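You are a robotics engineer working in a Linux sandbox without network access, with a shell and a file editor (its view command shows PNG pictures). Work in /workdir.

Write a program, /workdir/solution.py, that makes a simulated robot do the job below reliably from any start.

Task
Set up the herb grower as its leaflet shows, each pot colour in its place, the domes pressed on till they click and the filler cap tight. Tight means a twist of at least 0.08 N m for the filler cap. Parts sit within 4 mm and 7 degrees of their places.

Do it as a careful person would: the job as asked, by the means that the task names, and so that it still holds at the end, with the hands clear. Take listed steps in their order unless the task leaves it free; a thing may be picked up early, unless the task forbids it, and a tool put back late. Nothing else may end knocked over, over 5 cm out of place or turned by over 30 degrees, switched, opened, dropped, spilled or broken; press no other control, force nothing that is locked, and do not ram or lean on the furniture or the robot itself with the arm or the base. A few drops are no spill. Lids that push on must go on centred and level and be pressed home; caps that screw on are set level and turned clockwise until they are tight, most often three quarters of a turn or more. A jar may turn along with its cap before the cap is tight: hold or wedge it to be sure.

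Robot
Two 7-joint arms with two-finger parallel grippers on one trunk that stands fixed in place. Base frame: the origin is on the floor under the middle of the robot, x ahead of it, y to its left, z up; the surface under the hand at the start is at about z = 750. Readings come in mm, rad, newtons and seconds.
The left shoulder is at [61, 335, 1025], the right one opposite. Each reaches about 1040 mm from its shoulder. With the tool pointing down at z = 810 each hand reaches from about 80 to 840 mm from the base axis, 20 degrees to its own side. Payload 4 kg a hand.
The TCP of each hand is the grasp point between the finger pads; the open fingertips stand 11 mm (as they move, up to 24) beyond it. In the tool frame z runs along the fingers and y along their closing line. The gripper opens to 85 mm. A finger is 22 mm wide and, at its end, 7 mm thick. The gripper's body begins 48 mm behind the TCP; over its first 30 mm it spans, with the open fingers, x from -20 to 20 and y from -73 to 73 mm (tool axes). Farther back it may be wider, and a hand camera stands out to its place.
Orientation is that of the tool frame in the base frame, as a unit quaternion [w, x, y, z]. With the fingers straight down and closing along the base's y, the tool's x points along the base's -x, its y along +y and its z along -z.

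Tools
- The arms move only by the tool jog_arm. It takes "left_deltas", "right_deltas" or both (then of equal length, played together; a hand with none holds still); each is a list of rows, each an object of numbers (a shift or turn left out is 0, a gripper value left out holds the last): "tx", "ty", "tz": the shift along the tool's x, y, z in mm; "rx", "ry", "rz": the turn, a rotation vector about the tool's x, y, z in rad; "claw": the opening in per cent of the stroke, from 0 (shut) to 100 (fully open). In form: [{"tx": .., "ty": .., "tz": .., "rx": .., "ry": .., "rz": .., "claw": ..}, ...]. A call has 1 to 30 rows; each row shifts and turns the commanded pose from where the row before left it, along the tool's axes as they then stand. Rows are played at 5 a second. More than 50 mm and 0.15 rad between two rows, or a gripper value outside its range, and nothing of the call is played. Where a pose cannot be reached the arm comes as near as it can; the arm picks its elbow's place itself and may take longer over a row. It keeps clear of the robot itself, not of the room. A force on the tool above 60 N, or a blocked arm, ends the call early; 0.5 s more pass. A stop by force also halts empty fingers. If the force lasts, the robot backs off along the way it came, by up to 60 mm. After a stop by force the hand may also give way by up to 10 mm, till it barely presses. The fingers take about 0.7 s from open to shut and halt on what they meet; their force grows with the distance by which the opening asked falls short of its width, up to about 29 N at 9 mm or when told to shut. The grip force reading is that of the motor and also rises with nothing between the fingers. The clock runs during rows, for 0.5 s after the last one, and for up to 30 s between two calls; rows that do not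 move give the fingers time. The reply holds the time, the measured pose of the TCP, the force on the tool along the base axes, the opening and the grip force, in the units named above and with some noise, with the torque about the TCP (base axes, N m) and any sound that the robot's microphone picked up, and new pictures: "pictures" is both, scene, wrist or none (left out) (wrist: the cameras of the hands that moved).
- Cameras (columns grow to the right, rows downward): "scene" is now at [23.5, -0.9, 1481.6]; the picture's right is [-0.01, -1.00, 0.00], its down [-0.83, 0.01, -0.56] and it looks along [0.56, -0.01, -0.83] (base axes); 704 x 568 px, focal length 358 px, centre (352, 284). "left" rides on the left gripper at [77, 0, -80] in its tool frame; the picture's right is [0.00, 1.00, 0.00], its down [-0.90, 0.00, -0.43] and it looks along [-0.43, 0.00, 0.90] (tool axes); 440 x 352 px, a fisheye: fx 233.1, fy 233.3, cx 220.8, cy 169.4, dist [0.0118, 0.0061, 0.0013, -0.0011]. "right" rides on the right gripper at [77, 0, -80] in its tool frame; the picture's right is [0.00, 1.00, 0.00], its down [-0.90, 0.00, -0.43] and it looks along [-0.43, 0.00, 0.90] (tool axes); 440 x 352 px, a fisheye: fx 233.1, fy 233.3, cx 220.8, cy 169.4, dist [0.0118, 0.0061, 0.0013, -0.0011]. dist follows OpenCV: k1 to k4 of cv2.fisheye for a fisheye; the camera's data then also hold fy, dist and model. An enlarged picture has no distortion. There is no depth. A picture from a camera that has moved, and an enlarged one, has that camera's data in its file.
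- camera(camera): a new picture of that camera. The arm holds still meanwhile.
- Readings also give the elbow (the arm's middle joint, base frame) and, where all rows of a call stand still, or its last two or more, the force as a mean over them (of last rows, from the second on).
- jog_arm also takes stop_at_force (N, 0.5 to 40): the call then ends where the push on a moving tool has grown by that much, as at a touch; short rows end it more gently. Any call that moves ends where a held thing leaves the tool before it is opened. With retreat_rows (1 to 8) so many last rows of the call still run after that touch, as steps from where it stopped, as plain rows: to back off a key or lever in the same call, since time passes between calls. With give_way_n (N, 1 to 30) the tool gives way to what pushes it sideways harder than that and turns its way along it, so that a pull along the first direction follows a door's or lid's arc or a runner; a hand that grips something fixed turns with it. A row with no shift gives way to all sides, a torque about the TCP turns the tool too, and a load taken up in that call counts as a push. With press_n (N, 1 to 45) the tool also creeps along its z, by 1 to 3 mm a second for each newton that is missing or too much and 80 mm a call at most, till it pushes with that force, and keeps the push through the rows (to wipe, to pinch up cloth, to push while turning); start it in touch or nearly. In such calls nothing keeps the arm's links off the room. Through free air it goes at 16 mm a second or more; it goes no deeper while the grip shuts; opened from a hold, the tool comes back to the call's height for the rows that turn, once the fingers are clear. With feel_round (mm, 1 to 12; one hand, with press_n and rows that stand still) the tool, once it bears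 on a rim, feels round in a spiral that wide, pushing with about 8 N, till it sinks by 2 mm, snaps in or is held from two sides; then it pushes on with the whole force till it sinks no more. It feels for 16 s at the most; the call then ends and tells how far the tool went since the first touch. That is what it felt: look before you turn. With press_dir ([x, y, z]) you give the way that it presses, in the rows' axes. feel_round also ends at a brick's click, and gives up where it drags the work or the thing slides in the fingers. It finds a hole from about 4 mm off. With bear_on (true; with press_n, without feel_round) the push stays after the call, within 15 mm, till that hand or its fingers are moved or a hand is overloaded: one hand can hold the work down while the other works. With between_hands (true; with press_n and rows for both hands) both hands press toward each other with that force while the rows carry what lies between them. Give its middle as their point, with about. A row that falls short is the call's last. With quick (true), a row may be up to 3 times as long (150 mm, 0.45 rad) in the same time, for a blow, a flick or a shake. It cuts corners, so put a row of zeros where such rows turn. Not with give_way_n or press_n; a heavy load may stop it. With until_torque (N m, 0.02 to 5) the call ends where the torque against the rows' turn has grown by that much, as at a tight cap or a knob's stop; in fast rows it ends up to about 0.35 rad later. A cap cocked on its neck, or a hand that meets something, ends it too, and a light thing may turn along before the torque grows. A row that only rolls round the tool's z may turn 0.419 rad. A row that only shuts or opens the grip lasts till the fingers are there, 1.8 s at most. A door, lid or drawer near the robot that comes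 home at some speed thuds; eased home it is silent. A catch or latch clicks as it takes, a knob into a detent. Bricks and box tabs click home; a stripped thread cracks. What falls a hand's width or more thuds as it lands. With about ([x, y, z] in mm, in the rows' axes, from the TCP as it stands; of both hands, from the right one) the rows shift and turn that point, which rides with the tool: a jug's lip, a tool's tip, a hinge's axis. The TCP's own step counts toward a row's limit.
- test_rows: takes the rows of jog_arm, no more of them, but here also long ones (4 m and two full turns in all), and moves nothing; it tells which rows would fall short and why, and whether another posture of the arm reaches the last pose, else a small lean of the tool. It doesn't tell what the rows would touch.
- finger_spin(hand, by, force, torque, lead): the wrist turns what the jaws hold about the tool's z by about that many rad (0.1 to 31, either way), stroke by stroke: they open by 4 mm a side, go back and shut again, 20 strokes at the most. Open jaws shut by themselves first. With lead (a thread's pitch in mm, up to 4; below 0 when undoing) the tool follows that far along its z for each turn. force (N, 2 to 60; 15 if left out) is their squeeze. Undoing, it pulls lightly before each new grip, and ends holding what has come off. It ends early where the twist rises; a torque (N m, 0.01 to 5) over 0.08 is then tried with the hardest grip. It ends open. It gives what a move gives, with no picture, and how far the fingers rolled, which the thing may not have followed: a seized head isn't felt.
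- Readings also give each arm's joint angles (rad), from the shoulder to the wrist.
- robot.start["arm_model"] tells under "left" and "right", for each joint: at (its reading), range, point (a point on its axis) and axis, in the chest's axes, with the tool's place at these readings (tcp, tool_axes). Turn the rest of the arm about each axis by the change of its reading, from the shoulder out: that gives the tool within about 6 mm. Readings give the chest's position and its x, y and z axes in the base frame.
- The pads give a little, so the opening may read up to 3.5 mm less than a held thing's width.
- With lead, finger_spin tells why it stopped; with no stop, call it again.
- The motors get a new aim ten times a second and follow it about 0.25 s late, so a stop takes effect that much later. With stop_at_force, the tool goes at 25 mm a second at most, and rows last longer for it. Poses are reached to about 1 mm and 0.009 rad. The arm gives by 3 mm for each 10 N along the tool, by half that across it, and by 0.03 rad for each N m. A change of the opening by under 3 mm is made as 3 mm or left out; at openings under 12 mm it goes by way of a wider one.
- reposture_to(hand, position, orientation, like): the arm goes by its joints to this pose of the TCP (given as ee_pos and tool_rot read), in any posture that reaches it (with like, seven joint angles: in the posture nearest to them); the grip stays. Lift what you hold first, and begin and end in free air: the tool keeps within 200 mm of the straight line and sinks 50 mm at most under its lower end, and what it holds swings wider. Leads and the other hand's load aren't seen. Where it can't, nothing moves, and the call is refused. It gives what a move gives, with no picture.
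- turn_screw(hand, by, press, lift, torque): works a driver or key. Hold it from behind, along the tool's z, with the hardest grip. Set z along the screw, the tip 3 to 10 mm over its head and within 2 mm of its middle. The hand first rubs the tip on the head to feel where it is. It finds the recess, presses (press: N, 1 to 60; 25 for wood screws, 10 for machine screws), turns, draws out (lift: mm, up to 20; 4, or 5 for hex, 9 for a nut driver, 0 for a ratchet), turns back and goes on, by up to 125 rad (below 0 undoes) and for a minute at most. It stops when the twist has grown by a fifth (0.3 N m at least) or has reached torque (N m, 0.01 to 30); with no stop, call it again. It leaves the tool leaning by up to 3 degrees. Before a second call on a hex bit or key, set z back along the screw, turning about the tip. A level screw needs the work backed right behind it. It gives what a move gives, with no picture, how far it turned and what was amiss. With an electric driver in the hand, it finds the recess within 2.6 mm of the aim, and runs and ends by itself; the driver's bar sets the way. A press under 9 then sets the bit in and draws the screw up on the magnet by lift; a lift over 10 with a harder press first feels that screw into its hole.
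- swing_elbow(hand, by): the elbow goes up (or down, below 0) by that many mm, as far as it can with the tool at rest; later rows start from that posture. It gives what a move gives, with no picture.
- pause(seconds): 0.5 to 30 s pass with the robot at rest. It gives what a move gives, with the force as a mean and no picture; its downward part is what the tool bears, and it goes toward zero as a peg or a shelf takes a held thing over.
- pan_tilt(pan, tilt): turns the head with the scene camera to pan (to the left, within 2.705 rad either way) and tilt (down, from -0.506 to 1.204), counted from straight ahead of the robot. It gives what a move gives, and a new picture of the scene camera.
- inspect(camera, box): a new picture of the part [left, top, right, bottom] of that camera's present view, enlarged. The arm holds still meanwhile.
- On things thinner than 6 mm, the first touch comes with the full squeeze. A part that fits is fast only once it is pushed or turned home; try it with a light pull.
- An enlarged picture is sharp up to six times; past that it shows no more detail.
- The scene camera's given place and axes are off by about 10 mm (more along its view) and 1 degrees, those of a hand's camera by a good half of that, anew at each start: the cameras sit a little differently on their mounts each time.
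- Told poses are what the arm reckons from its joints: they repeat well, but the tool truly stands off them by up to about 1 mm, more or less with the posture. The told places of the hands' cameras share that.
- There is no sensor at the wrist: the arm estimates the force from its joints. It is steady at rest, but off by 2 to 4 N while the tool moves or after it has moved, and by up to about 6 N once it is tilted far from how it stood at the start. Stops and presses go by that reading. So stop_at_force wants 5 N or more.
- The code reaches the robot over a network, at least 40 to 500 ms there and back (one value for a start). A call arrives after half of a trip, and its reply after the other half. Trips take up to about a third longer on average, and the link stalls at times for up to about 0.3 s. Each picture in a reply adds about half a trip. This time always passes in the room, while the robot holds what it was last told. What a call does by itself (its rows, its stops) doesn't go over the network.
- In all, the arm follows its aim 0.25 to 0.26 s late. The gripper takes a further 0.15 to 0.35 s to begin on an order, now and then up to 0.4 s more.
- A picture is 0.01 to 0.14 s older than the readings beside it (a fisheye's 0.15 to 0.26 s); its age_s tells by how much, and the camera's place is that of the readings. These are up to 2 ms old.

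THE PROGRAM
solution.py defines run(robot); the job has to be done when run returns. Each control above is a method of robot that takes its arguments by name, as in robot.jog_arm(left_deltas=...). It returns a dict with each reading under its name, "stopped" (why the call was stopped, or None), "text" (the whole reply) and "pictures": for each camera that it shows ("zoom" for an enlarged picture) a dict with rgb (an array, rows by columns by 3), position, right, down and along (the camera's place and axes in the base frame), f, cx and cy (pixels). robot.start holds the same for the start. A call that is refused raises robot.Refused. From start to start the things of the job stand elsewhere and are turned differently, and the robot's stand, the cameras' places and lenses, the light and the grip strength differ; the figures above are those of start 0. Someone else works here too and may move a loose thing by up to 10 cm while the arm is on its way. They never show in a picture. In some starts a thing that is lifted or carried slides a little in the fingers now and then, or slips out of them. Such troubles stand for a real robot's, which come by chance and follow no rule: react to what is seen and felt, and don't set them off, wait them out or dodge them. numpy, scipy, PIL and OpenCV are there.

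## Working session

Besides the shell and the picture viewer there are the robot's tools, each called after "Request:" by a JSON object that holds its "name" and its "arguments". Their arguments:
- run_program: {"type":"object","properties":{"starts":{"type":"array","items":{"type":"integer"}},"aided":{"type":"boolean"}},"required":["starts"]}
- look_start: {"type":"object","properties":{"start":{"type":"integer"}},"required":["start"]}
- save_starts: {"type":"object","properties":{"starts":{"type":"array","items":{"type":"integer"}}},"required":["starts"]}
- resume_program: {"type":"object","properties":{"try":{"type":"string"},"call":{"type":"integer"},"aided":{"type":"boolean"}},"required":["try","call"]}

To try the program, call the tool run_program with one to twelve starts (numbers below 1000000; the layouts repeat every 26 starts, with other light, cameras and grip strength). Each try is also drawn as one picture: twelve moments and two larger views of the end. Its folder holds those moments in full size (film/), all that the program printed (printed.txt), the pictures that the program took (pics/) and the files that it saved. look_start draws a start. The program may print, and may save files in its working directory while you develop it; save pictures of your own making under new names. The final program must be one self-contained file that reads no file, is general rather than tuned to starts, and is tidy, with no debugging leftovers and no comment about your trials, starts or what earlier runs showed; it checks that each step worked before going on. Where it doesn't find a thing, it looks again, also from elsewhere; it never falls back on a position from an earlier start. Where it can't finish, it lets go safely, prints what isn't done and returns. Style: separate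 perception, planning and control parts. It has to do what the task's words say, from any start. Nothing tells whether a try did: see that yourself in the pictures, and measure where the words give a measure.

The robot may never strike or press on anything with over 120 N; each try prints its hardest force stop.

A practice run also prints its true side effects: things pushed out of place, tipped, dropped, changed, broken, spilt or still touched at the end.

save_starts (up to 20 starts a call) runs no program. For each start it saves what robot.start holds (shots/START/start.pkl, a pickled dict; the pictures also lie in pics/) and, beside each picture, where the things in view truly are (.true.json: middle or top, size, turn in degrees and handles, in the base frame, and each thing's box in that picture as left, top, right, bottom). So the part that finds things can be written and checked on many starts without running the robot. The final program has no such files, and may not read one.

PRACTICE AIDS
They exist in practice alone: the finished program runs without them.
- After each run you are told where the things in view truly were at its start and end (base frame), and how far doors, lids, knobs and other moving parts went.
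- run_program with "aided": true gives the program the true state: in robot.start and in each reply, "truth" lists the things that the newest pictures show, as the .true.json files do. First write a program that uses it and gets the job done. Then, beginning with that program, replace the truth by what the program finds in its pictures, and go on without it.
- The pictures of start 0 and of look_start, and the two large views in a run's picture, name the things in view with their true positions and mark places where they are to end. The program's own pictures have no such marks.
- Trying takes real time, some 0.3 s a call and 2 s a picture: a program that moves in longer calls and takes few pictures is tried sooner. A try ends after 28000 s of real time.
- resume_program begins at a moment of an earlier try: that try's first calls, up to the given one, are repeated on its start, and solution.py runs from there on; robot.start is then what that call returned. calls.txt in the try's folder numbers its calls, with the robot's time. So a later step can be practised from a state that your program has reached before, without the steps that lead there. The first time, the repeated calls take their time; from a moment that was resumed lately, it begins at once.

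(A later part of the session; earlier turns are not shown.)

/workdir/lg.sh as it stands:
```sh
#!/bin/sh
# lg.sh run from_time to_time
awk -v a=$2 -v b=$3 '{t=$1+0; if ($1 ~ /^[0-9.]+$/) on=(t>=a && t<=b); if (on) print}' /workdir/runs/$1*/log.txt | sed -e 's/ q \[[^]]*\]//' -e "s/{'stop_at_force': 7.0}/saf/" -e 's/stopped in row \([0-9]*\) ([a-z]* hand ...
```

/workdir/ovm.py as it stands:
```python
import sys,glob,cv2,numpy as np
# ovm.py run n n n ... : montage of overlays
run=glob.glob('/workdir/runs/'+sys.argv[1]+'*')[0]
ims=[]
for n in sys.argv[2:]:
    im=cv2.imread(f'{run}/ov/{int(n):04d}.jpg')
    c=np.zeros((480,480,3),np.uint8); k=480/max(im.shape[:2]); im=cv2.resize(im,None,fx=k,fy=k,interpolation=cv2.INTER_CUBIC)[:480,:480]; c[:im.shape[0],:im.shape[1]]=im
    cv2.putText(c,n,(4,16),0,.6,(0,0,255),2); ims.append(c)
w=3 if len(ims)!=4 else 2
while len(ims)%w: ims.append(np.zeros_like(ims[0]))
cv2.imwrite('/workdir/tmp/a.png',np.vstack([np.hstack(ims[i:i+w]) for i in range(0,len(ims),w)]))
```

Request:
{"name": "run_program", "arguments": {"starts": [47,46], "aided": true}}

```text
start 47: the program ran to its end; ended at 1014 s after 568 calls; force stops 1, the hardest at 60 N; side effects: none; picture: runs/016_start47/film.png
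truly, at the start (base frame, mm): pot deck middle [541.0, 286.0, 765.0], turned 31.0 degrees; green net pot middle [481.0, 495.0, 776.0], turned -82.0 degrees; seedling plug middle [613.0, -227.0, 777.0], turned -149.0 degrees; purple net pot middle [688.0, 536.0, 776.0], turned 31.0 degrees; seedling plug middle [612.0, -305.0, 777.0], turned -119.0 degrees; yellow net pot middle [946.0, 339.0, 776.0], turned 67.0 degrees; seedling plug middle [698.0, -407.0, 777.0], turned 119.0 degrees; yellow net pot middle [769.0, 282.0, 776.0], turned -27.0 degrees; seedling plug middle [524.0, -163.0, 761.0], turned 11.0 degrees; green net pot middle [846.0, 319.0, 776.0], turned 105.0 degrees; seedling plug middle [659.0, -183.0, 777.0], turned 176.0 degrees; level float middle [488.0, -120.0, 790.0], turned 168.0 degrees; lamp pole middle [631.0, 449.0, 756.0], turned -92.0 degrees; grow lamp middle [811.0, -292.0, 766.0], turned -178.0 degrees; grow dome middle [778.0, -37.0, 768.0], turned -123.0 degrees; grow dome middle [451.0, 105.0, 768.0], turned -4.0 degrees
truly, at the end (base frame, mm): pot deck middle [616.0, 10.0, 827.0], turned -90.0 degrees; green net pot middle [584.0, -30.0, 810.0], turned -157.0 degrees; seedling plug middle [653.0, 11.0, 815.0], turned -123.0 degrees; purple net pot middle [651.0, 10.0, 810.0], turned -14.0 degrees; seedling plug middle [652.0, -63.0, 815.0], turned -103.0 degrees; yellow net pot middle [583.0, 50.0, 810.0], turned -21.0 degrees; seedling plug middle [584.0, -29.0, 815.0], turned 159.0 degrees; yellow net pot middle [651.0, -64.0, 810.0], turned -71.0 degrees; seedling plug middle [583.0, 51.0, 815.0], turned 26.0 degrees; green net pot middle [651.0, 87.0, 810.0], turned 75.0 degrees; seedling plug middle [651.0, 87.0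, 815.0], turned -167.0 degrees; level float middle [488.0, -120.0, 790.0], turned 168.0 degrees; lamp pole middle [631.0, 449.0, 756.0], turned -92.0 degrees; grow lamp middle [811.0, -292.0, 766.0], turned -178.0 degrees; grow dome middle [651.0, 87.0, 847.0], turned -139.0 degrees; grow dome middle [651.0, 10.0, 847.0], turned 13.0 degrees
110 Putting the pot deck back: the place for the pot deck is not where it was.
579 Looking again: the dome left the fingers.
596 Looking again: the dome left the fingers.
643 The fingers missed the dome.
664 The fingers missed the dome.
703 Starting this step anew: the right arm does not reach [ 640. -664.  827.].
787 The fingers missed the dome.
816 Starting this step anew: the right arm was stopped: stopped in row 10 (right hand): the force on the tool passed its limit at 60 N (the readings are from after the stop); the commanded pose is now the measured one.
927 The fingers missed the dome.
976 The fingers missed the dome.
1010 Giving up: the right arm does not reach [ 635. -653.  825.].
1014 Not in place: dome, dome, filler cap, level float, lamp pole, lamp.

start 46: the program ran to its end; ended at 608 s after 356 calls; force stops 0; side effects: none; picture: runs/016_start46/film.png
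truly, at the start (base frame, mm): pot deck middle [566.0, 233.0, 765.0], turned 157.0 degrees; green net pot middle [662.0, 398.0, 776.0], turned 2.0 degrees; seedling plug middle [610.0, -439.0, 777.0], turned 85.0 degrees; purple net pot middle [540.0, 460.0, 776.0], turned -108.0 degrees; seedling plug middle [396.0, -325.0, 777.0], turned -150.0 degrees; yellow net pot middle [805.0, 253.0, 776.0], turned 61.0 degrees; seedling plug middle [559.0, -436.0, 777.0], turned -160.0 degrees; yellow net pot middle [875.0, 349.0, 776.0], turned -5.0 degrees; seedling plug middle [525.0, -519.0, 761.0], turned 25.0 degrees; green net pot middle [706.0, -7.0, 776.0], turned 62.0 degrees; seedling plug middle [511.0, -181.0, 779.0], turned -60.0 degrees; level float middle [693.0, -502.0, 790.0], turned 89.0 degrees; lamp pole middle [522.0, 398.0, 756.0], turned -92.0 degrees; grow lamp middle [694.0, -305.0, 766.0], turned -90.0 degrees; grow dome middle [301.0, -402.0, 768.0], turned 63.0 degrees; grow dome middle [442.0, 64.0, 768.0], turned -34.0 degrees
truly, at the end (base frame, mm): pot deck middle [564.0, -40.0, 827.0], turned -90.0 degrees; green net pot middle [532.0, -80.0, 810.0], turned -57.0 degrees; seedling plug middle [598.0, -116.0, 815.0], turned 111.0 degrees; purple net pot middle [598.0, -41.0, 810.0], turned -137.0 degrees; seedling plug middle [598.0, 34.0, 815.0], turned -126.0 degrees; yellow net pot middle [597.0, -116.0, 810.0], turned 13.0 degrees; seedling plug middle [598.0, -40.0, 815.0], turned -140.0 degrees; yellow net pot middle [532.0, 0.0, 810.0], turned -96.0 degrees; seedling plug middle [531.0, 0.0, 815.0], turned -72.0 degrees; green net pot middle [599.0, 34.0, 810.0], turned 100.0 degrees; seedling plug middle [511.0, -181.0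, 779.0], turned -60.0 degrees; level float middle [693.0, -502.0, 790.0], turned 89.0 degrees; lamp pole middle [522.0, 398.0, 756.0], turned -92.0 degrees; grow lamp middle [694.0, -305.0, 766.0], turned -90.0 degrees; grow dome middle [301.0, -402.0, 768.0], turned 63.0 degrees; grow dome middle [442.0, 64.0, 768.0], turned -34.0 degrees
194 The yellow pot is not where it was.
393 The fingers missed the plug.
423 The fingers missed the plug.
507 Starting this step anew: no grasp on a plug is free.
543 Starting this step anew: no grasp on a plug is free.
590 Giving up: no grasp on a plug is free.
608 Not in place: plug, dome, dome, dome, dome, dome, filler cap, level float, lamp pole, lamp.
```

```bash
cd /workdir; ./lg.sh 016_start47 565 720 210 | grep -v test_rows
```

```text
 565.4 #375 r 3 [638.1 -75.9 916.6] yaw 46 tilt 5 F [0.1, 0.2, 0.0] g 85.3 
 565.4 fit 376 pot deck q 0.98 moved [ 0.6 -0. -0. ] [ 0. -0. -0.1] true-err [ 0.4 0.5 -0.1] tilt 0 yaw -90.0
 565.4 fit 376 dome q 0.96 moved [ 1.3 -0.1 -1.3] [-0.1 0.1 0. ] 
 565.4 fit 376 dome q 0.84 moved [ 1.9 0.3 -0. ] [-0. -0. 0.] 
 565.4 >> The dome is in place.
 565.4 == state 376 before dome 15
 565.4 plan dome [ 616.4 -409.7 768.5] 1.3s cost 1.6 side -1 pick [ 615.4 -410. 784. ] yaw 15 tilt 5 gap 64 drop 0.0 -> seat [582.1 49.4 862.3] yaw 75 tilt 5
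 569.8 #378 r 11 [ 609.6 -411.9 852.2] yaw 15 tilt 5 F [-0.4, 0.9, -0.2] g 85.3 
 569.8 notice [379] 0.3s dome [ 616.6 -410.2 768.5] 0.79
 569.8 plan dome [ 616.6 -410.2 768.5] 1.2s cost 1.6 side -1 pick [ 615.5 -410.5 784. ] yaw 15 tilt 5 gap 64 drop 0.0 -> seat [582.1 49.4 862.3] yaw 75 tilt 5
 572.8 #381 r 3 [ 615.6 -410. 824.1] yaw 15 tilt 5 F [-1.3, 0.6, 0.3] g 64.5 
 572.8 fit 382 dome q 0.96 moved [-0.2 0.5 0. ] [-0. 0. 0.] 
 575.8 #383 r 11 {'stop_at_force': 7} [ 615.1 -410.3 784.9] yaw 15 tilt 5 F [0.0, 0.2, 0.2] g 64.5 
 577.2 #384 r 1 [ 615. -410.4 785.2] yaw 15 tilt 5 F [-0.1, -0.1, 0.7] g 34.1 
 579.4 #386 r 21 [ 605.3 -294.5 898.8] yaw 31 tilt 4 F [-0.3, 0.0, -0.2] g 0.0 S8 (right hand): the held thing left the tool 
 579.4 >> Looking again: the dome left the fingers.
 580.6 #387 r 3 [ 605.4 -294.7 939.1] yaw 31 tilt 5 F [0.4, 0.3, -1.1] g 0.0 
 582.1 #389 r 4 [ 646.9 -269.3 972.5] yaw 31 tilt 4 F [-0.5, 1.7, -0.8] g 85.3 
 582.1 notice [390] 0.5s rack [ 543.2 -333. 762.5] 0.87; dome [ 466. -391.7 768.5] 0.71
 582.1 plan dome [ 466. -391.7 768.5] 1.5s cost 1.6 side -1 pick [ 465. -392.3 784. ] yaw 30 tilt 5 gap 64 drop 0.0 -> seat [582.1 49.4 862.3] yaw 75 tilt 5
 586.6 #392 r 8 [ 460.4 -396. 849.8] yaw 30 tilt 5 F [0.6, 2.1, -0.9] g 85.3 
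 586.6 notice [393] 0.3s dome [ 465.3 -391.3 768.5] 0.77
 586.6 plan dome [ 465.3 -391.3 768.5] 1.3s cost 1.6 side -1 pick [ 464.3 -391.8 784. ] yaw 30 tilt 5 gap 64 drop 0.0 -> seat [582.1 49.4 862.3] yaw 75 tilt 5
 589.6 #395 r 3 [ 464.3 -391.4 824.5] yaw 30 tilt 5 F [-0.1, 1.0, -0.4] g 64.0 
 589.6 fit 396 dome q 0.98 moved [ 0.5 0.2 -0. ] [-0. -0. 0.] 
 592.6 #397 r 11 {'stop_at_force': 7} [ 464.7 -391.9 783.8] yaw 30 tilt 5 F [-0.9, 0.7, 0.4] g 64.0 
 594.0 #398 r 1 [ 464.6 -391.6 784.6] yaw 30 tilt 5 F [-0.2, 1.5, 2.0] g 34.3 
 596.2 #400 r 21 [ 496.2 -273.6 897.8] yaw 43 tilt 5 F [0.2, 0.4, 0.0] g 0.0 S9 (right hand): the held thing left the tool 
 596.2 >> Looking again: the dome left the fingers.
 597.4 #401 r 3 [ 496.2 -272.9 937.9] yaw 43 tilt 5 F [1.2, 0.6, -0.7] g 0.0 
 598.9 #403 r 4 [ 531. -242.8 972.5] yaw 43 tilt 5 F [0.1, 0.2, -0.5] g 85.3 
 598.9 notice [404] 0.5s rack [ 542.7 -331.6 762.5] 0.96; level float [ 487.1 -119.9 790. ] 0.81
 598.9 plan dome [ 584.4 -643.8 768.5] 12.5s cost 8.7 side -1 pick [ 584.4 -643.8 783.2] yaw -15 tilt 0 gap 64 drop 0.0 -> STOP [ 660. -388.6 783.2] yaw 15 tilt -0
 616.1 #406 r 17 [ 559. -597.1 934.8] yaw -60 tilt 40 F [1.8, 2.1, -1.1] g 85.3 
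 616.1 notice [407] 1.8s dome [ 648.1 -665.5 769. ] tilt 90 0.86; lamp pole [ 570.5 -862.7 756. ] tilt 90 0.66; dome [ 571.3 -723.3 769. ] tilt 90 0.54; dome [ 573.1 -529.4 769. ] tilt 90 0.50
 621.4 #409 r 12 [ 493.7 -643.8 977.4] yaw -0 tilt 40 F [0.6, 1.5, -0.7] g 85.3 
 621.4 notice [410] 2.6s dome [ 647.1 -664.6 769. ] tilt 90 0.86; dome [ 586.1 -517.2 769. ] tilt 90 0.59; dome [ 588.5 -615.1 769. ] tilt 90 0.55; dome [ 588.3 -707.3 769. ] tilt 90 0.52
 621.4 plan dome [ 647.1 -664.6 769. ] 3.9s cost 9.8 side -1 pick [ 647.4 -664.2 783.2] yaw 48 tilt 0 gap 64 drop 0.0 -> STOP [ 660. -388.1 783.2] yaw 90 tilt 0
 630.6 #412 r 9 [ 612.5 -664.5 1104.1] yaw 0 tilt 25 F [0.6, 2.5, -0.5] g 85.3 
 630.6 notice [413] 2.1s dome [ 647.2 -665. 769. ] tilt 90 0.77; dome [ 558. -699.4 768.5] 0.76; lamp pole [ 570.5 -862.7 756. ] tilt 90 0.66; lamp pole [ 660.5 -854.9 756. ] tilt 90 0.64; dome [ 556.4 -524. 76
 630.6 plan dome [ 647.2 -665. 769. ] 3.8s cost 9.8 side -1 pick [ 647.6 -664.7 783.2] yaw 48 tilt 0 gap 64 drop 0.0 -> STOP [ 660. -388.1 783.2] yaw 90 tilt -0
 639.6 #415 r 11 [ 653.8 -670.1 848. ] yaw 48 tilt -0 F [3.2, -2.9, 25.1] g 71.2 
 639.6 fit 416 dome q 0.82 moved [-0. 0.2 -0. ] [-0. 0. -0.8] 
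 641.3 #417 r 19 {'stop_at_force': 7} [ 650.5 -666.8 853.3] yaw 49 tilt 0 F [1.2, 0.2, 6.0] g 68.9 TOUCH4 
 643.2 #418 r 30 {'stop_at_force': 7} [ 651.2 -666.1 854.3] yaw 48 tilt -0 F [-0.2, 2.0, 3.6] g 68.9 TOUCH6 
 643.2 >> The fingers missed the dome.
 644.6 #419 r 4 [ 651. -666. 901.3] yaw 48 tilt -0 F [0.6, 0.8, -0.6] g 64.7 
 644.6 plan dome [ 647.2 -665. 769. ] 3.7s cost 10.6 side -1 pick [ 649. -663. 784.7] yaw -132 tilt 10 gap 64 drop 0.0 -> STOP [ 660. -385.9 784.7] yaw -90 tilt 10
 652.4 #421 r 17 [ 629.8 -635.4 1114.8] yaw -60 tilt 25 F [0.4, 1.8, -1.4] g 85.3 
 652.4 notice [422] 1.6s dome [ 559.1 -700.4 768.5] 0.78; dome [ 644. -663.3 769. ] tilt 90 0.71; dome [ 557.2 -527. 769. ] tilt 90 0.65; lamp pole [ 660.5 -854.9 756. ] tilt 90 0.64; lamp pole [ 800.7 -826.2 7
 652.4 plan dome [ 644. -663.3 769. ] 3.6s cost 10.5 side -1 pick [ 645.8 -661.3 784.7] yaw -131 tilt 10 gap 64 drop 0.0 -> STOP [ 660. -385.9 784.7] yaw -90 tilt 10
 661.0 #424 r 13 [ 653. -663.6 847.3] yaw -132 tilt 10 F [5.1, 0.1, 23.0] g 71.2 
 661.0 fit 425 dome q 0.97 moved [-1.1 0.5 -0. ] [-0. 0. -1.3] 
 662.7 #426 r 18 {'stop_at_force': 7} [ 650. -660.7 852.3] yaw -131 tilt 10 F [2.0, 1.2, 4.3] g 68.9 TOUCH4 
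 664.5 #427 r 29 {'stop_at_force': 7} [ 649.6 -661.3 853.9] yaw -131 tilt 10 F [1.0, 1.2, 3.3] g 68.4 TOUCH6 
 664.5 >> The fingers missed the dome.
 666.6 #428 r 4 [ 648.4 -662.2 901.1] yaw -131 tilt 10 F [0.2, 1.4, -0.2] g 69.7 
 666.6 plan dome [ 644. -663.3 769. ] 3.6s cost 10.4 side -1 pick [ 640.8 -667. 785.7] yaw -131 tilt -25 gap 64 drop 5.6 -> STOP [ 660. -379. 783.4] yaw 23 tilt -21
 672.1 #433 r 7 [ 648.5 -661.6 987. ] yaw -131 tilt 10 F [0.2, 1.1, -0.8] g 64.7 {'right hand out of reach, approached as far as the arm can': 'row 3 (row 3: joint 4 at its end (1 is at the shoulder); short by 
 682.7 #434 repo r 0 {'position': [480.0, -520.0, 1080.0]} [ 479.8 -520.2 1080.5] yaw -0 tilt 55 F [1.2, 2.0, -1.2] g 64.7 
 685.3 #436 r 9 [ 576.2 -663.2 990.3] yaw 0 tilt 55 F [0.3, 2.6, -1.4] g 85.3 
 685.3 notice [437] 1.9s dome [ 643.2 -660.9 769. ] tilt 90 0.86; lamp pole [ 800.7 -826.2 756. ] tilt 90 0.63; dome [ 573.9 -608.2 769. ] tilt 90 0.51; dome [ 995. -806.1 768.5] 0.51
 685.3 plan dome [ 643.2 -660.9 769. ] 4.0s cost 10.3 side -1 pick [ 639.9 -664.4 785.7] yaw -133 tilt -25 gap 64 drop 5.6 -> STOP [ 660. -379. 783.4] yaw 23 tilt -21
 693.0 #440 r 4 [ 540. -662.8 1059.5] yaw 0 tilt 55 F [-0.4, 2.8, -0.3] g 85.3 
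 702.8 #441 repo r 0 {'position': [480.0, -520.0, 1080.0]} [ 479.7 -520. 1080. ] yaw -132 tilt -25 F [0.6, 1.7, -0.3] g 85.3 
 702.8 >> Starting this step anew: the right arm does not reach [ 640. -664. 827.].
 707.8 #444 r 21 [ 420.6 -520.3 1080.6] yaw -0 tilt 10 F [0.6, 1.2, 0.1] g 85.3 
 709.7 #446 l 5 [ 430.8 499.5 1150.2] yaw 0 tilt 25 F [-0.3, 0.8, 0.2] g 85.3 
 713.3 #449 l 9 [ 719.8 500.6 1149.7] yaw -0 tilt 25 F [-0.1, 0.2, 0.4] g 85.3 
 716.0 #452 l 9 [ 719.1 210.2 1149.8] yaw 0 tilt 25 F [0.4, 1.2, 0.7] g 84.8 
 718.7 #455 l 9 [ 430.7 209.8 1149. ] yaw -0 tilt 25 F [0.4, 0.8, 0.3] g 85.3 
 718.7 notice [447, 450, 453, 456] 11.4s rack [ 542.7 -331.6 762.5] 0.96
 lamp [ 811.2 -292.9 765.9] 0.95
 lamp pole [631.7 448.3 756. ] tilt 90 0.92
 filler cap [374.9 -61.9 757. ] 0.91
 dome [ 643.2 -660.9 769. ] tilt 90 0.86
 level float [ 487.1 -119.9 790. ] 0.81
 dome [ 557.2 -527. 769. ] tilt 90 0.65
 lamp pole [ 660.5 -854.9 756. ] tilt 90 0.64
 lamp pole [ 800.7 -826.2 756. ] tilt 90 0.63
 lamp pole [ 567.6 -862.7 756. ] tilt 90 0.58
 plug [387.2 600.6 761.2] tilt 87 0.57
 lamp pole [641.8 748.8 756. ] tilt 90 0.56
 dome [ 573.9 -608.2 769. ] tilt 90 0.51
 dome [ 995. -806.1 768.5] 0.51
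 lamp [ 262.5 -416.5 765.9] 0.50
```

View /workdir/runs/016_start47/film.png

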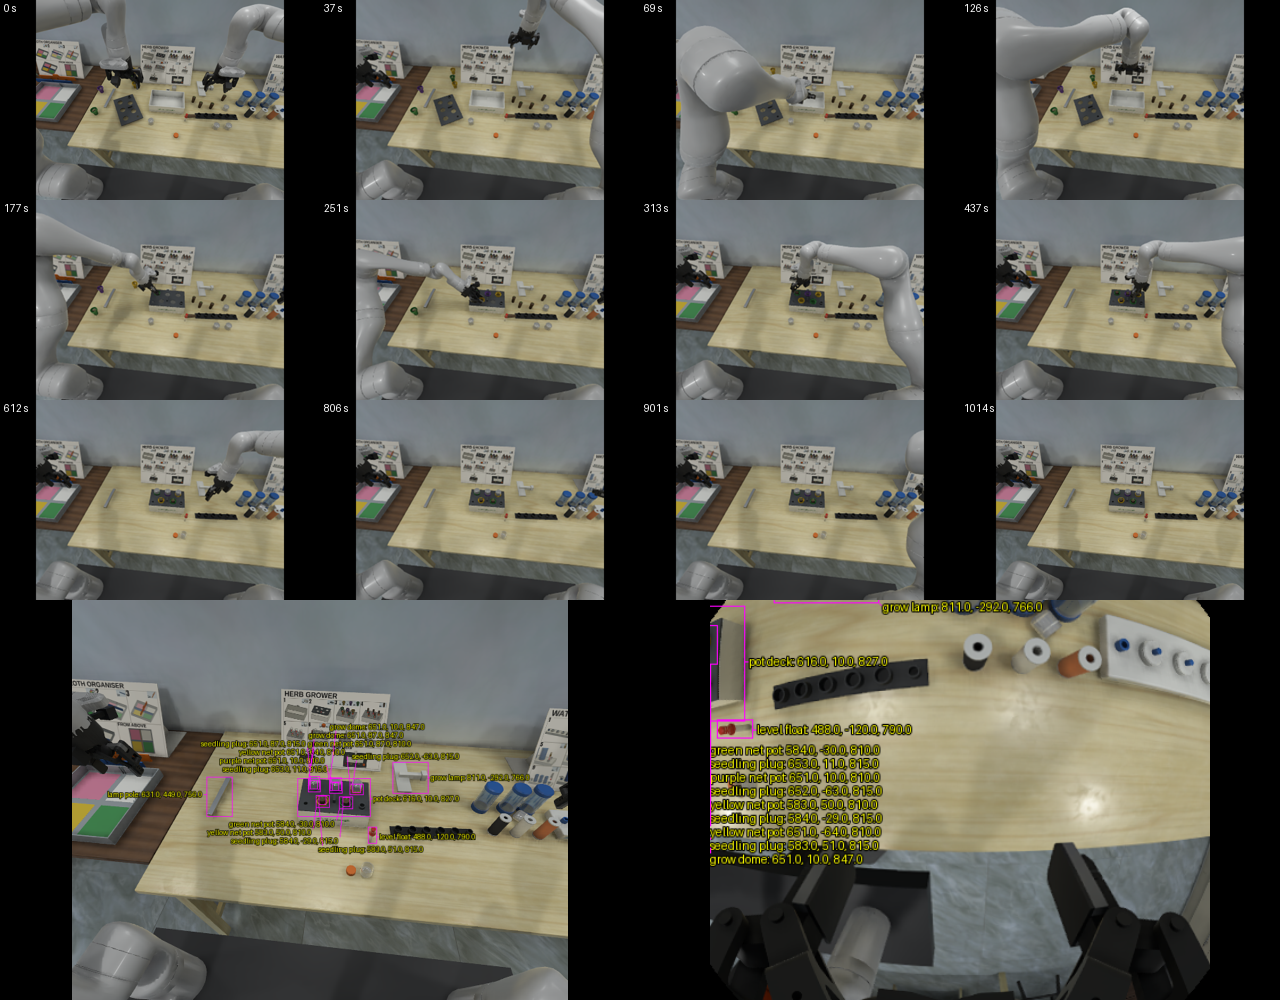

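```bash
cd /workdir; ./lg.sh 016_start47 720 1020 170 | grep -v -e test_rows -e '#' -e 'lamp' -e 'fit ' | head -50; ./lg.sh 016_start47 100 112 170 | grep fit;  ./lg.sh 016_start46 185 200 190 | grep -v test_rows; ./lg.sh 016_start46 375 450 190 | grep -v test_rows
```

```text
 rack [ 543. -332.7 762.5] 0.93
 filler cap [374.5 -58.6 757. ] 0.84
 level float [ 488.1 -120.4 790. ] 0.77
 dome [ 374.1 -103.3 768.5] 0.71
 dome [ 586.6 -723.9 769. ] tilt 90 0.61
 plug [387.2 600.6 761.2] tilt 87 0.57
 dome [ 643.3 -660.9 769. ] tilt 90 0.56
 dome [ 565.7 -621.8 768.5] 0.51
 dome [ 995. -806.1 768.5] 0.51
 743.2 plan dome [ 374.1 -103.3 768.5] 2.1s cost 1.7 side -1 pick [ 373.9 -104.4 784. ] yaw 75 tilt 5 gap 64 drop 0.0 -> seat [582.1 49.4 862.3] yaw 75 tilt 5
 759.0 notice [473] 0.4s filler cap [374.3 -59. 757. ] 0.96; dome [ 374.6 -106.6 768.5] 0.60
 761.5 notice [476] 1.5s filler cap [373.9 -58.8 757. ] 0.92; level float [ 487.1 -120.4 790. ] 0.86; dome [ 374.2 -107.1 768.5] 0.70
 761.5 plan dome [ 643.3 -660.9 769. ] 3.5s cost 10.3 side -1 pick [ 640. -664.4 785.7] yaw -133 tilt -25 gap 64 drop 5.6 -> STOP [ 660. -379. 783.4] yaw 23 tilt -21
 771.9 plan dome [ 643.6 -660.7 769. ] 3.9s cost 10.3 side -1 pick [ 640.3 -664.2 785.7] yaw -133 tilt -25 gap 64 drop 5.6 -> STOP [ 660. -379. 783.4] yaw 23 tilt -21
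 787.0 >> The fingers missed the dome.
 788.4 plan dome [ 643.6 -660.7 769. ] 3.9s cost 11.9 side -1 pick [ 639. -665.6 785.4] yaw 47 tilt 35 gap 64 drop 10.8 -> STOP [ 648.4 -395.4 780.6] yaw 105 tilt 24
 808.4 plan dome [ 635.6 -652.5 769. ] 3.2s cost 11.9 side -1 pick [ 630.6 -657. 785.4] yaw 42 tilt 35 gap 64 drop 10.8 -> STOP [ 648.4 -395.4 780.6] yaw 105 tilt 24
 816.3 >> Starting this step anew: the right arm was stopped: S10 (right hand): the force on the tool passed its limit at 60 N (the readings are from after the stop) 
 rack [ 543. -332.7 762.5] 0.93
 filler cap [373.9 -58.8 757. ] 0.92
 level float [ 487.1 -120.4 790. ] 0.86
 dome [ 635.6 -652.5 769. ] tilt 90 0.81
 dome [ 374.2 -107.1 768.5] 0.70
 dome [ 997.6 -808.3 768.5] 0.60
 dome [1006.3 -958.2 768.5] 0.57
 plug [387.2 600.6 761.2] tilt 87 0.57
 dome [1036.9 -818. 768.5] 0.54
 dome [ 575. -701.1 769. ] tilt 90 0.53
 rack [ 543. -332.7 762.5] 0.93
 filler cap [374.4 -58.7 757. ] 0.84
 level float [ 488.1 -120. 790. ] 0.78
 dome [ 373.9 -103.6 768.5] 0.66
 dome [ 587.3 -723.8 769. ] tilt 90 0.62
 dome [ 997.6 -808.3 768.5] 0.60
 dome [1006.3 -958.2 768.5] 0.57
 plug [387.2 600.6 761.2] tilt 87 0.57
 dome [1036.9 -818. 768.5] 0.54
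 dome [ 635.7 -652.5 769. ] tilt 90 0.52
 858.5 plan dome [ 587.3 -723.8 769. ] 4.7s cost 9.6 side -1 pick [ 587.1 -724.2 783.2] yaw -118 tilt 0 gap 64 drop 0.0 -> STOP [ 660. -388.1 783.2] yaw 90 tilt -0
 879.1 notice [528] 1.1s dome [ 636.5 -652.7 768.5] 0.69
 885.1 plan dome [ 635.9 -653.4 768.5] 12.9s cost 8.9 side -1 pick [ 634.8 -653.1 784. ] yaw -15 tilt 5 gap 64 drop 0.0 -> STOP [ 658.9 -388.9 784. ] yaw 15 tilt 5
 902.8 plan dome [ 636.4 -654.4 768.5] 12.8s cost 8.9 side -1 pick [ 635.3 -654.1 784. ] yaw -15 tilt 5 gap 64 drop 0.0 -> STOP [ 658.9 -388.9 784. ] yaw 15 tilt 5
 926.8 >> The fingers missed the dome.
 928.2 plan dome [ 636.4 -654.4 768.5] 11.7s cost 9.0 side -1 pick [ 635.8 -653.4 784. ] yaw -60 tilt 5 gap 64 drop 0.0 -> STOP [ 658.9 -388.6 784. ] yaw 0 tilt 5
 951.3 plan dome [ 636.3 -654.3 768.5] 8.8s cost 9.0 side -1 pick [ 635.7 -653.4 784. ] yaw -60 tilt 5 gap 64 drop 0.0 -> STOP [ 658.9 -388.6 784. ] yaw 0 tilt 5
 975.9 >> The fingers missed the dome.
 977.8 plan dome [ 636.3 -654.3 768.5] 10.6s cost 9.2 side -1 pick [ 636. -653.3 784. ] yaw 105 tilt -5 gap 64 drop 0.0 -> STOP [ 459.7 -387.6 784. ] yaw 105 tilt -5
 993.6 plan dome [ 635. -654.2 768.5] 10.0s cost 9.2 side -1 pick [ 634.7 -653.2 784. ] yaw 105 tilt -5 gap 64 drop 0.0 -> STOP [ 459.7 -387.6 784. ] yaw 105 tilt -5
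1009.8 >> Giving up: the right arm does not reach [ 635. -653. 825.].
 101.3 fit 54 pot deck q 0.75 moved [0.1 0.3 0. ] [-0. -0. 0.] true-err [0.1 0.8 0.5] tilt 0 yaw 31.0
 110.3 fit 59 pot deck q 0.64 moved [0.2 0.6 0.1] [ 0.1 -0. 0.3] true-err [ 1.5 0.8 -0.2] tilt 0 yaw -90.0
 110.3 fit 59 pot deck q 0.65 moved [-0.1 0.6 -0.1] [ 0.1 -0.1 0.4] true-err [1.3 0.8 0.1] tilt 0 yaw -90.0
 110.3 fit 59 tank q 0.55 moved [0.2 0.1 0. ] [0. 0. 0.1] 
 186.2 #107 l 3 [596. -38. 893.6] yaw -30 tilt 6 F [0.6, 1.7, 0.6] g 55.7 
 187.5 #109 l 3 [584.5 -32.1 893.9] yaw -30 tilt 6 F [1.1, 0.4, -0.8] g 85.1 
 187.5 fit 110 pot deck q 0.82 moved [0.5 0.9 0. ] [ 0. 0. -0.2] true-err [-1.2 1.1 -0.7] tilt 0 yaw -90.0
 187.5 fit 110 purple pot q 0.93 moved [-1.8 -1. 0.3] [ 0.2 -0.1 -0. ] true-err [-1.5 -0.2 -0.3] tilt 0 yaw -137.0
 187.5 fit 110 purple pot q 0.93 moved [-2. -1. 0.] [ 0. 0. -0.] true-err [-1.7 -0.2 -0.7] tilt 0 yaw -137.0
 187.5 >> The purple pot is in place.
 187.5 == state 110 before yellow pot 4
 187.5 plan yellow pot [803.8 253.4 775.5] 0.6s cost 2.0 side 1 pick [799.9 254.5 809.2] yaw -15 tilt 20 gap 71 drop 6.0 -> seat [ 594.5 -109.7 843. ] yaw -61 tilt 20
 191.5 #112 l 12 [777.3 260.8 864.3] yaw -15 tilt 20 F [1.2, 1.3, 0.5] g 85.1 
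 191.5 notice [113] 0.2s yellow pot [803.1 251.7 775.5] 0.95
 191.5 plan yellow pot [803.1 251.7 775.5] 0.5s cost 2.0 side 1 pick [799.3 252.7 809.2] yaw -15 tilt 20 gap 71 drop 6.0 -> seat [ 594.5 -109.7 843. ] yaw -61 tilt 20
 193.8 #115 l 3 [799.7 252.7 838.9] yaw -15 tilt 20 F [1.0, 1.0, -0.5] g 71.2 
 193.8 fit 116 yellow pot q 0.00 moved [0. 0. 0.] [0. 0. 0.] 
 193.8 >> The yellow pot is not where it was.
 193.8 plan yellow pot [803.1 251.7 775.5] 0.7s cost 2.3 side 1 pick [798.8 249.2 809.3] yaw 30 tilt 25 gap 71 drop 6.0 -> seat [ 594.1 -108.9 843.2] yaw -61 tilt 25
 197.4 #118 l 9 [773.4 234.1 862.3] yaw 30 tilt 25 F [1.3, 1.6, -0.1] g 85.1 
 197.4 notice [119] 0.2s yellow pot [823.7 326.3 775.5] 0.91
 199.8 #121 l 6 [ 773.1 234.8 1000.5] yaw 30 tilt 25 F [1.3, 1.0, 0.8] g 85.1 
 199.8 notice [122] 1.3s yellow pot [823.3 327.6 775.5] 0.94; yellow pot [875. 349.9 775.5] 0.91
 199.8 plan yellow pot [823.3 327.6 775.5] 0.5s cost 2.1 side 1 pick [818.5 328.8 809.3] yaw -15 tilt 25 gap 71 drop 6.0 -> seat [ 594.1 -108.9 843.2] yaw -61 tilt 25
 380.2 #243 r 15 [ 520.6 -512.8 868.1] yaw 120 tilt 0 F [-0.1, 0.5, 0.5] g 85.1 
 380.2 notice [244] 0.6s plug [ 525.1 -520.1 761.2] tilt 87 0.90
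 380.2 plan plug [ 525.1 -520.1 761.2] 6.9s cost 10.6 side -1 pick [ 530.3 -548.6 777.4] yaw 100 tilt 35 gap 50 drop 0.0 -> STOP [ 420. -426.9 806.7] yaw 90 tilt -52
 390.4 #246 r 9 [ 530.1 -548.1 817.1] yaw 101 tilt 35 F [-2.0, 3.2, 5.9] g 50.4 
 390.4 fit 247 plug q 0.86 moved [-0.5 -0.9 -0. ] [ 0. -0. 0.3] true-err [-0.4 -2. 0.2] tilt 87 yaw 25.0
 391.8 #248 r 10 {'stop_at_force': 7} [ 530.3 -549. 817.2] yaw 100 tilt 35 F [-2.2, 2.4, 4.1] g 50.4 TOUCH3 
 393.1 #249 r 16 {'stop_at_force': 7} [ 530.5 -549. 816.9] yaw 100 tilt 35 F [-3.4, 1.9, 2.2] g 50.4 TOUCH4 
 393.1 >> The fingers missed the plug.
 394.6 #250 r 4 [ 530.3 -548.9 866.5] yaw 100 tilt 35 F [-1.9, 2.4, 1.1] g 50.4 
 394.6 plan plug [ 510.8 -172.5 777. ] 0.5s NONE
 394.6 plan plug [ 525.1 -520.1 761.2] 6.4s cost 10.8 side -1 pick [ 530.3 -548.6 777.4] yaw -80 tilt -35 gap 50 drop 0.0 -> STOP [ 580. -426.9 806.7] yaw -90 tilt 52
 408.3 #252 r 30 [ 524.9 -485.4 982.4] yaw -90 tilt 25 F [0.4, -0.6, -0.2] g 85.1 
 409.9 #253 r 5 [ 524.3 -485.8 849.3] yaw -90 tilt 25 F [0.7, 0.0, -0.5] g 85.1 
 409.9 notice [254] 0.2s plug [ 525.4 -518.1 761.2] tilt 87 0.87
 409.9 plan plug [ 525.4 -518.1 761.2] 6.4s cost 10.8 side -1 pick [ 530.7 -546.6 777.4] yaw -80 tilt -35 gap 50 drop 0.0 -> STOP [ 580. -426.9 806.7] yaw -90 tilt 52
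 419.8 #256 r 12 [ 531.1 -545.9 814.8] yaw -80 tilt -35 F [-2.3, 1.5, 1.6] g 50.4 
 419.8 fit 257 plug q 0.48 moved [-0. 1.7 0. ] [-0. -0. 0.3] true-err [0.4 2.6 0.2] tilt 87 yaw 25.0
 421.6 #258 r 10 {'stop_at_force': 7} [ 531. -546.5 811.5] yaw -80 tilt -35 F [-2.7, 1.3, 2.7] g 50.4 TOUCH4 
 422.9 #259 r 14 {'stop_at_force': 7} [ 531. -546.5 811.4] yaw -80 tilt -35 F [-2.6, 1.3, 2.7] g 50.4 TOUCH3 
 422.9 >> The fingers missed the plug.
 424.3 #260 r 4 [ 530.5 -547.2 861.8] yaw -79 tilt -35 F [-2.5, 1.8, 1.7] g 50.4 
 424.3 plan plug [ 510.8 -172.5 777. ] 0.6s NONE
 424.3 plan plug [ 525.4 -518.1 761.2] 10.0s cost 13.6 side -1 pick [ 530.7 -546.6 777.4] yaw 100 tilt 35 gap 50 drop 0.0 -> STOP [ 420. -426.9 806.7] yaw 90 tilt -52
 441.7 #262 r 30 [ 522.3 -512.3 908.7] yaw 120 tilt -0 F [-0.8, 0.0, 0.3] g 85.1 
 441.7 notice [263] 0.6s plug [ 525. -520.1 761.2] tilt 87 0.91; dome [ 542.2 -660.2 769. ] tilt 90 0.51
 441.7 plan plug [ 525. -520.1 761.2] 8.6s cost 13.8 side -1 pick [ 529.8 -546.5 777.8] yaw -80 tilt -25 gap 50 drop 0.0 -> STOP [ 576. -256.4 804.7] yaw 75 tilt 62
```

```bash
cd /workdir; python3 ovm.py 016_start47 410 416 473 59; cp tmp/a.png tmp/b.png; python3 ovm.py 016_start46 244 247 28 19;  python3 -c "
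import cv2,numpy as np
cv2.imwrite('tmp/a.png',np.hstack([cv2.imread('tmp/b.png'),cv2.imread('tmp/a.png')]))"; ./lg.sh 016_start46 60 80 150 | grep -v '#' | head -30
```

```text
 73.8 calibrated on 8 tank [564.2 -38.8 749.3] r[ 0. 0. -0.] {'left': array([-2. , 1.1, 5.3, 9. , -7.2, 4.4]), 'right': array([ -4.5, 2. , -2.2, 12.7,
 73.8 notice [5, 8, 11, 14, 19, 22, 25, 28] 20.2s lamp [ 693.8 -303.8 765.9] 0.95
 rack [ 504.8 -336.5 762.5] 0.94
 plug [ 609. -437.8 777. ] 0.93
 plug [ 395.2 -323.5 777. ] 0.92
 plug [ 558.5 -435.3 777. ] 0.91
 filler cap [ 584.4 -306.3 757. ] 0.90
 lamp pole [521.5 399.5 756. ] tilt 90 0.87
 pot deck [565.2 233.5 765.5] 0.86
 level float [ 692.9 -501.1 790. ] 0.84
 dome [ 302. -400.8 768.5] 0.84
 dome [703.6 -89.8 768.5] 0.82
 dome [ 390.2 -196.9 768.5] 0.81
 green pot [705.5 -6.2 775.5] 0.80
 plug [ 524.8 -518. 761.2] tilt 87 0.79
 yellow pot [874.9 349.2 775.5] 0.78
 purple pot [539.7 460.3 775.5] 0.76
 green pot [661.5 398.3 775.5] 0.75
 dome [385. -18.5 768.5] 0.74
 dome [441.6 64.6 768.5] 0.72
 yellow pot [803.8 253.4 775.5] 0.72
 dome [ 519.9 -672.8 768.5] 0.64
 plug [ 510.7 -180.3 777. ] 0.63
 green pot [388.5 707.4 768.7] tilt 77 0.54
 lamp [571.5 751.7 765.9] 0.52
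 lamp pole [785.5 -25.8 756. ] tilt 90 0.52
 73.8 == state 48 before pot deck 1
 73.8 plan pot deck [565.2 233.5 765.5] 0.1s cost 1.9 side 1 pick [573. 251.9 788.8] yaw -113 tilt 0 gap 36 drop 0.0 -> seat [544.2 -38.8 849.7] yaw -
```

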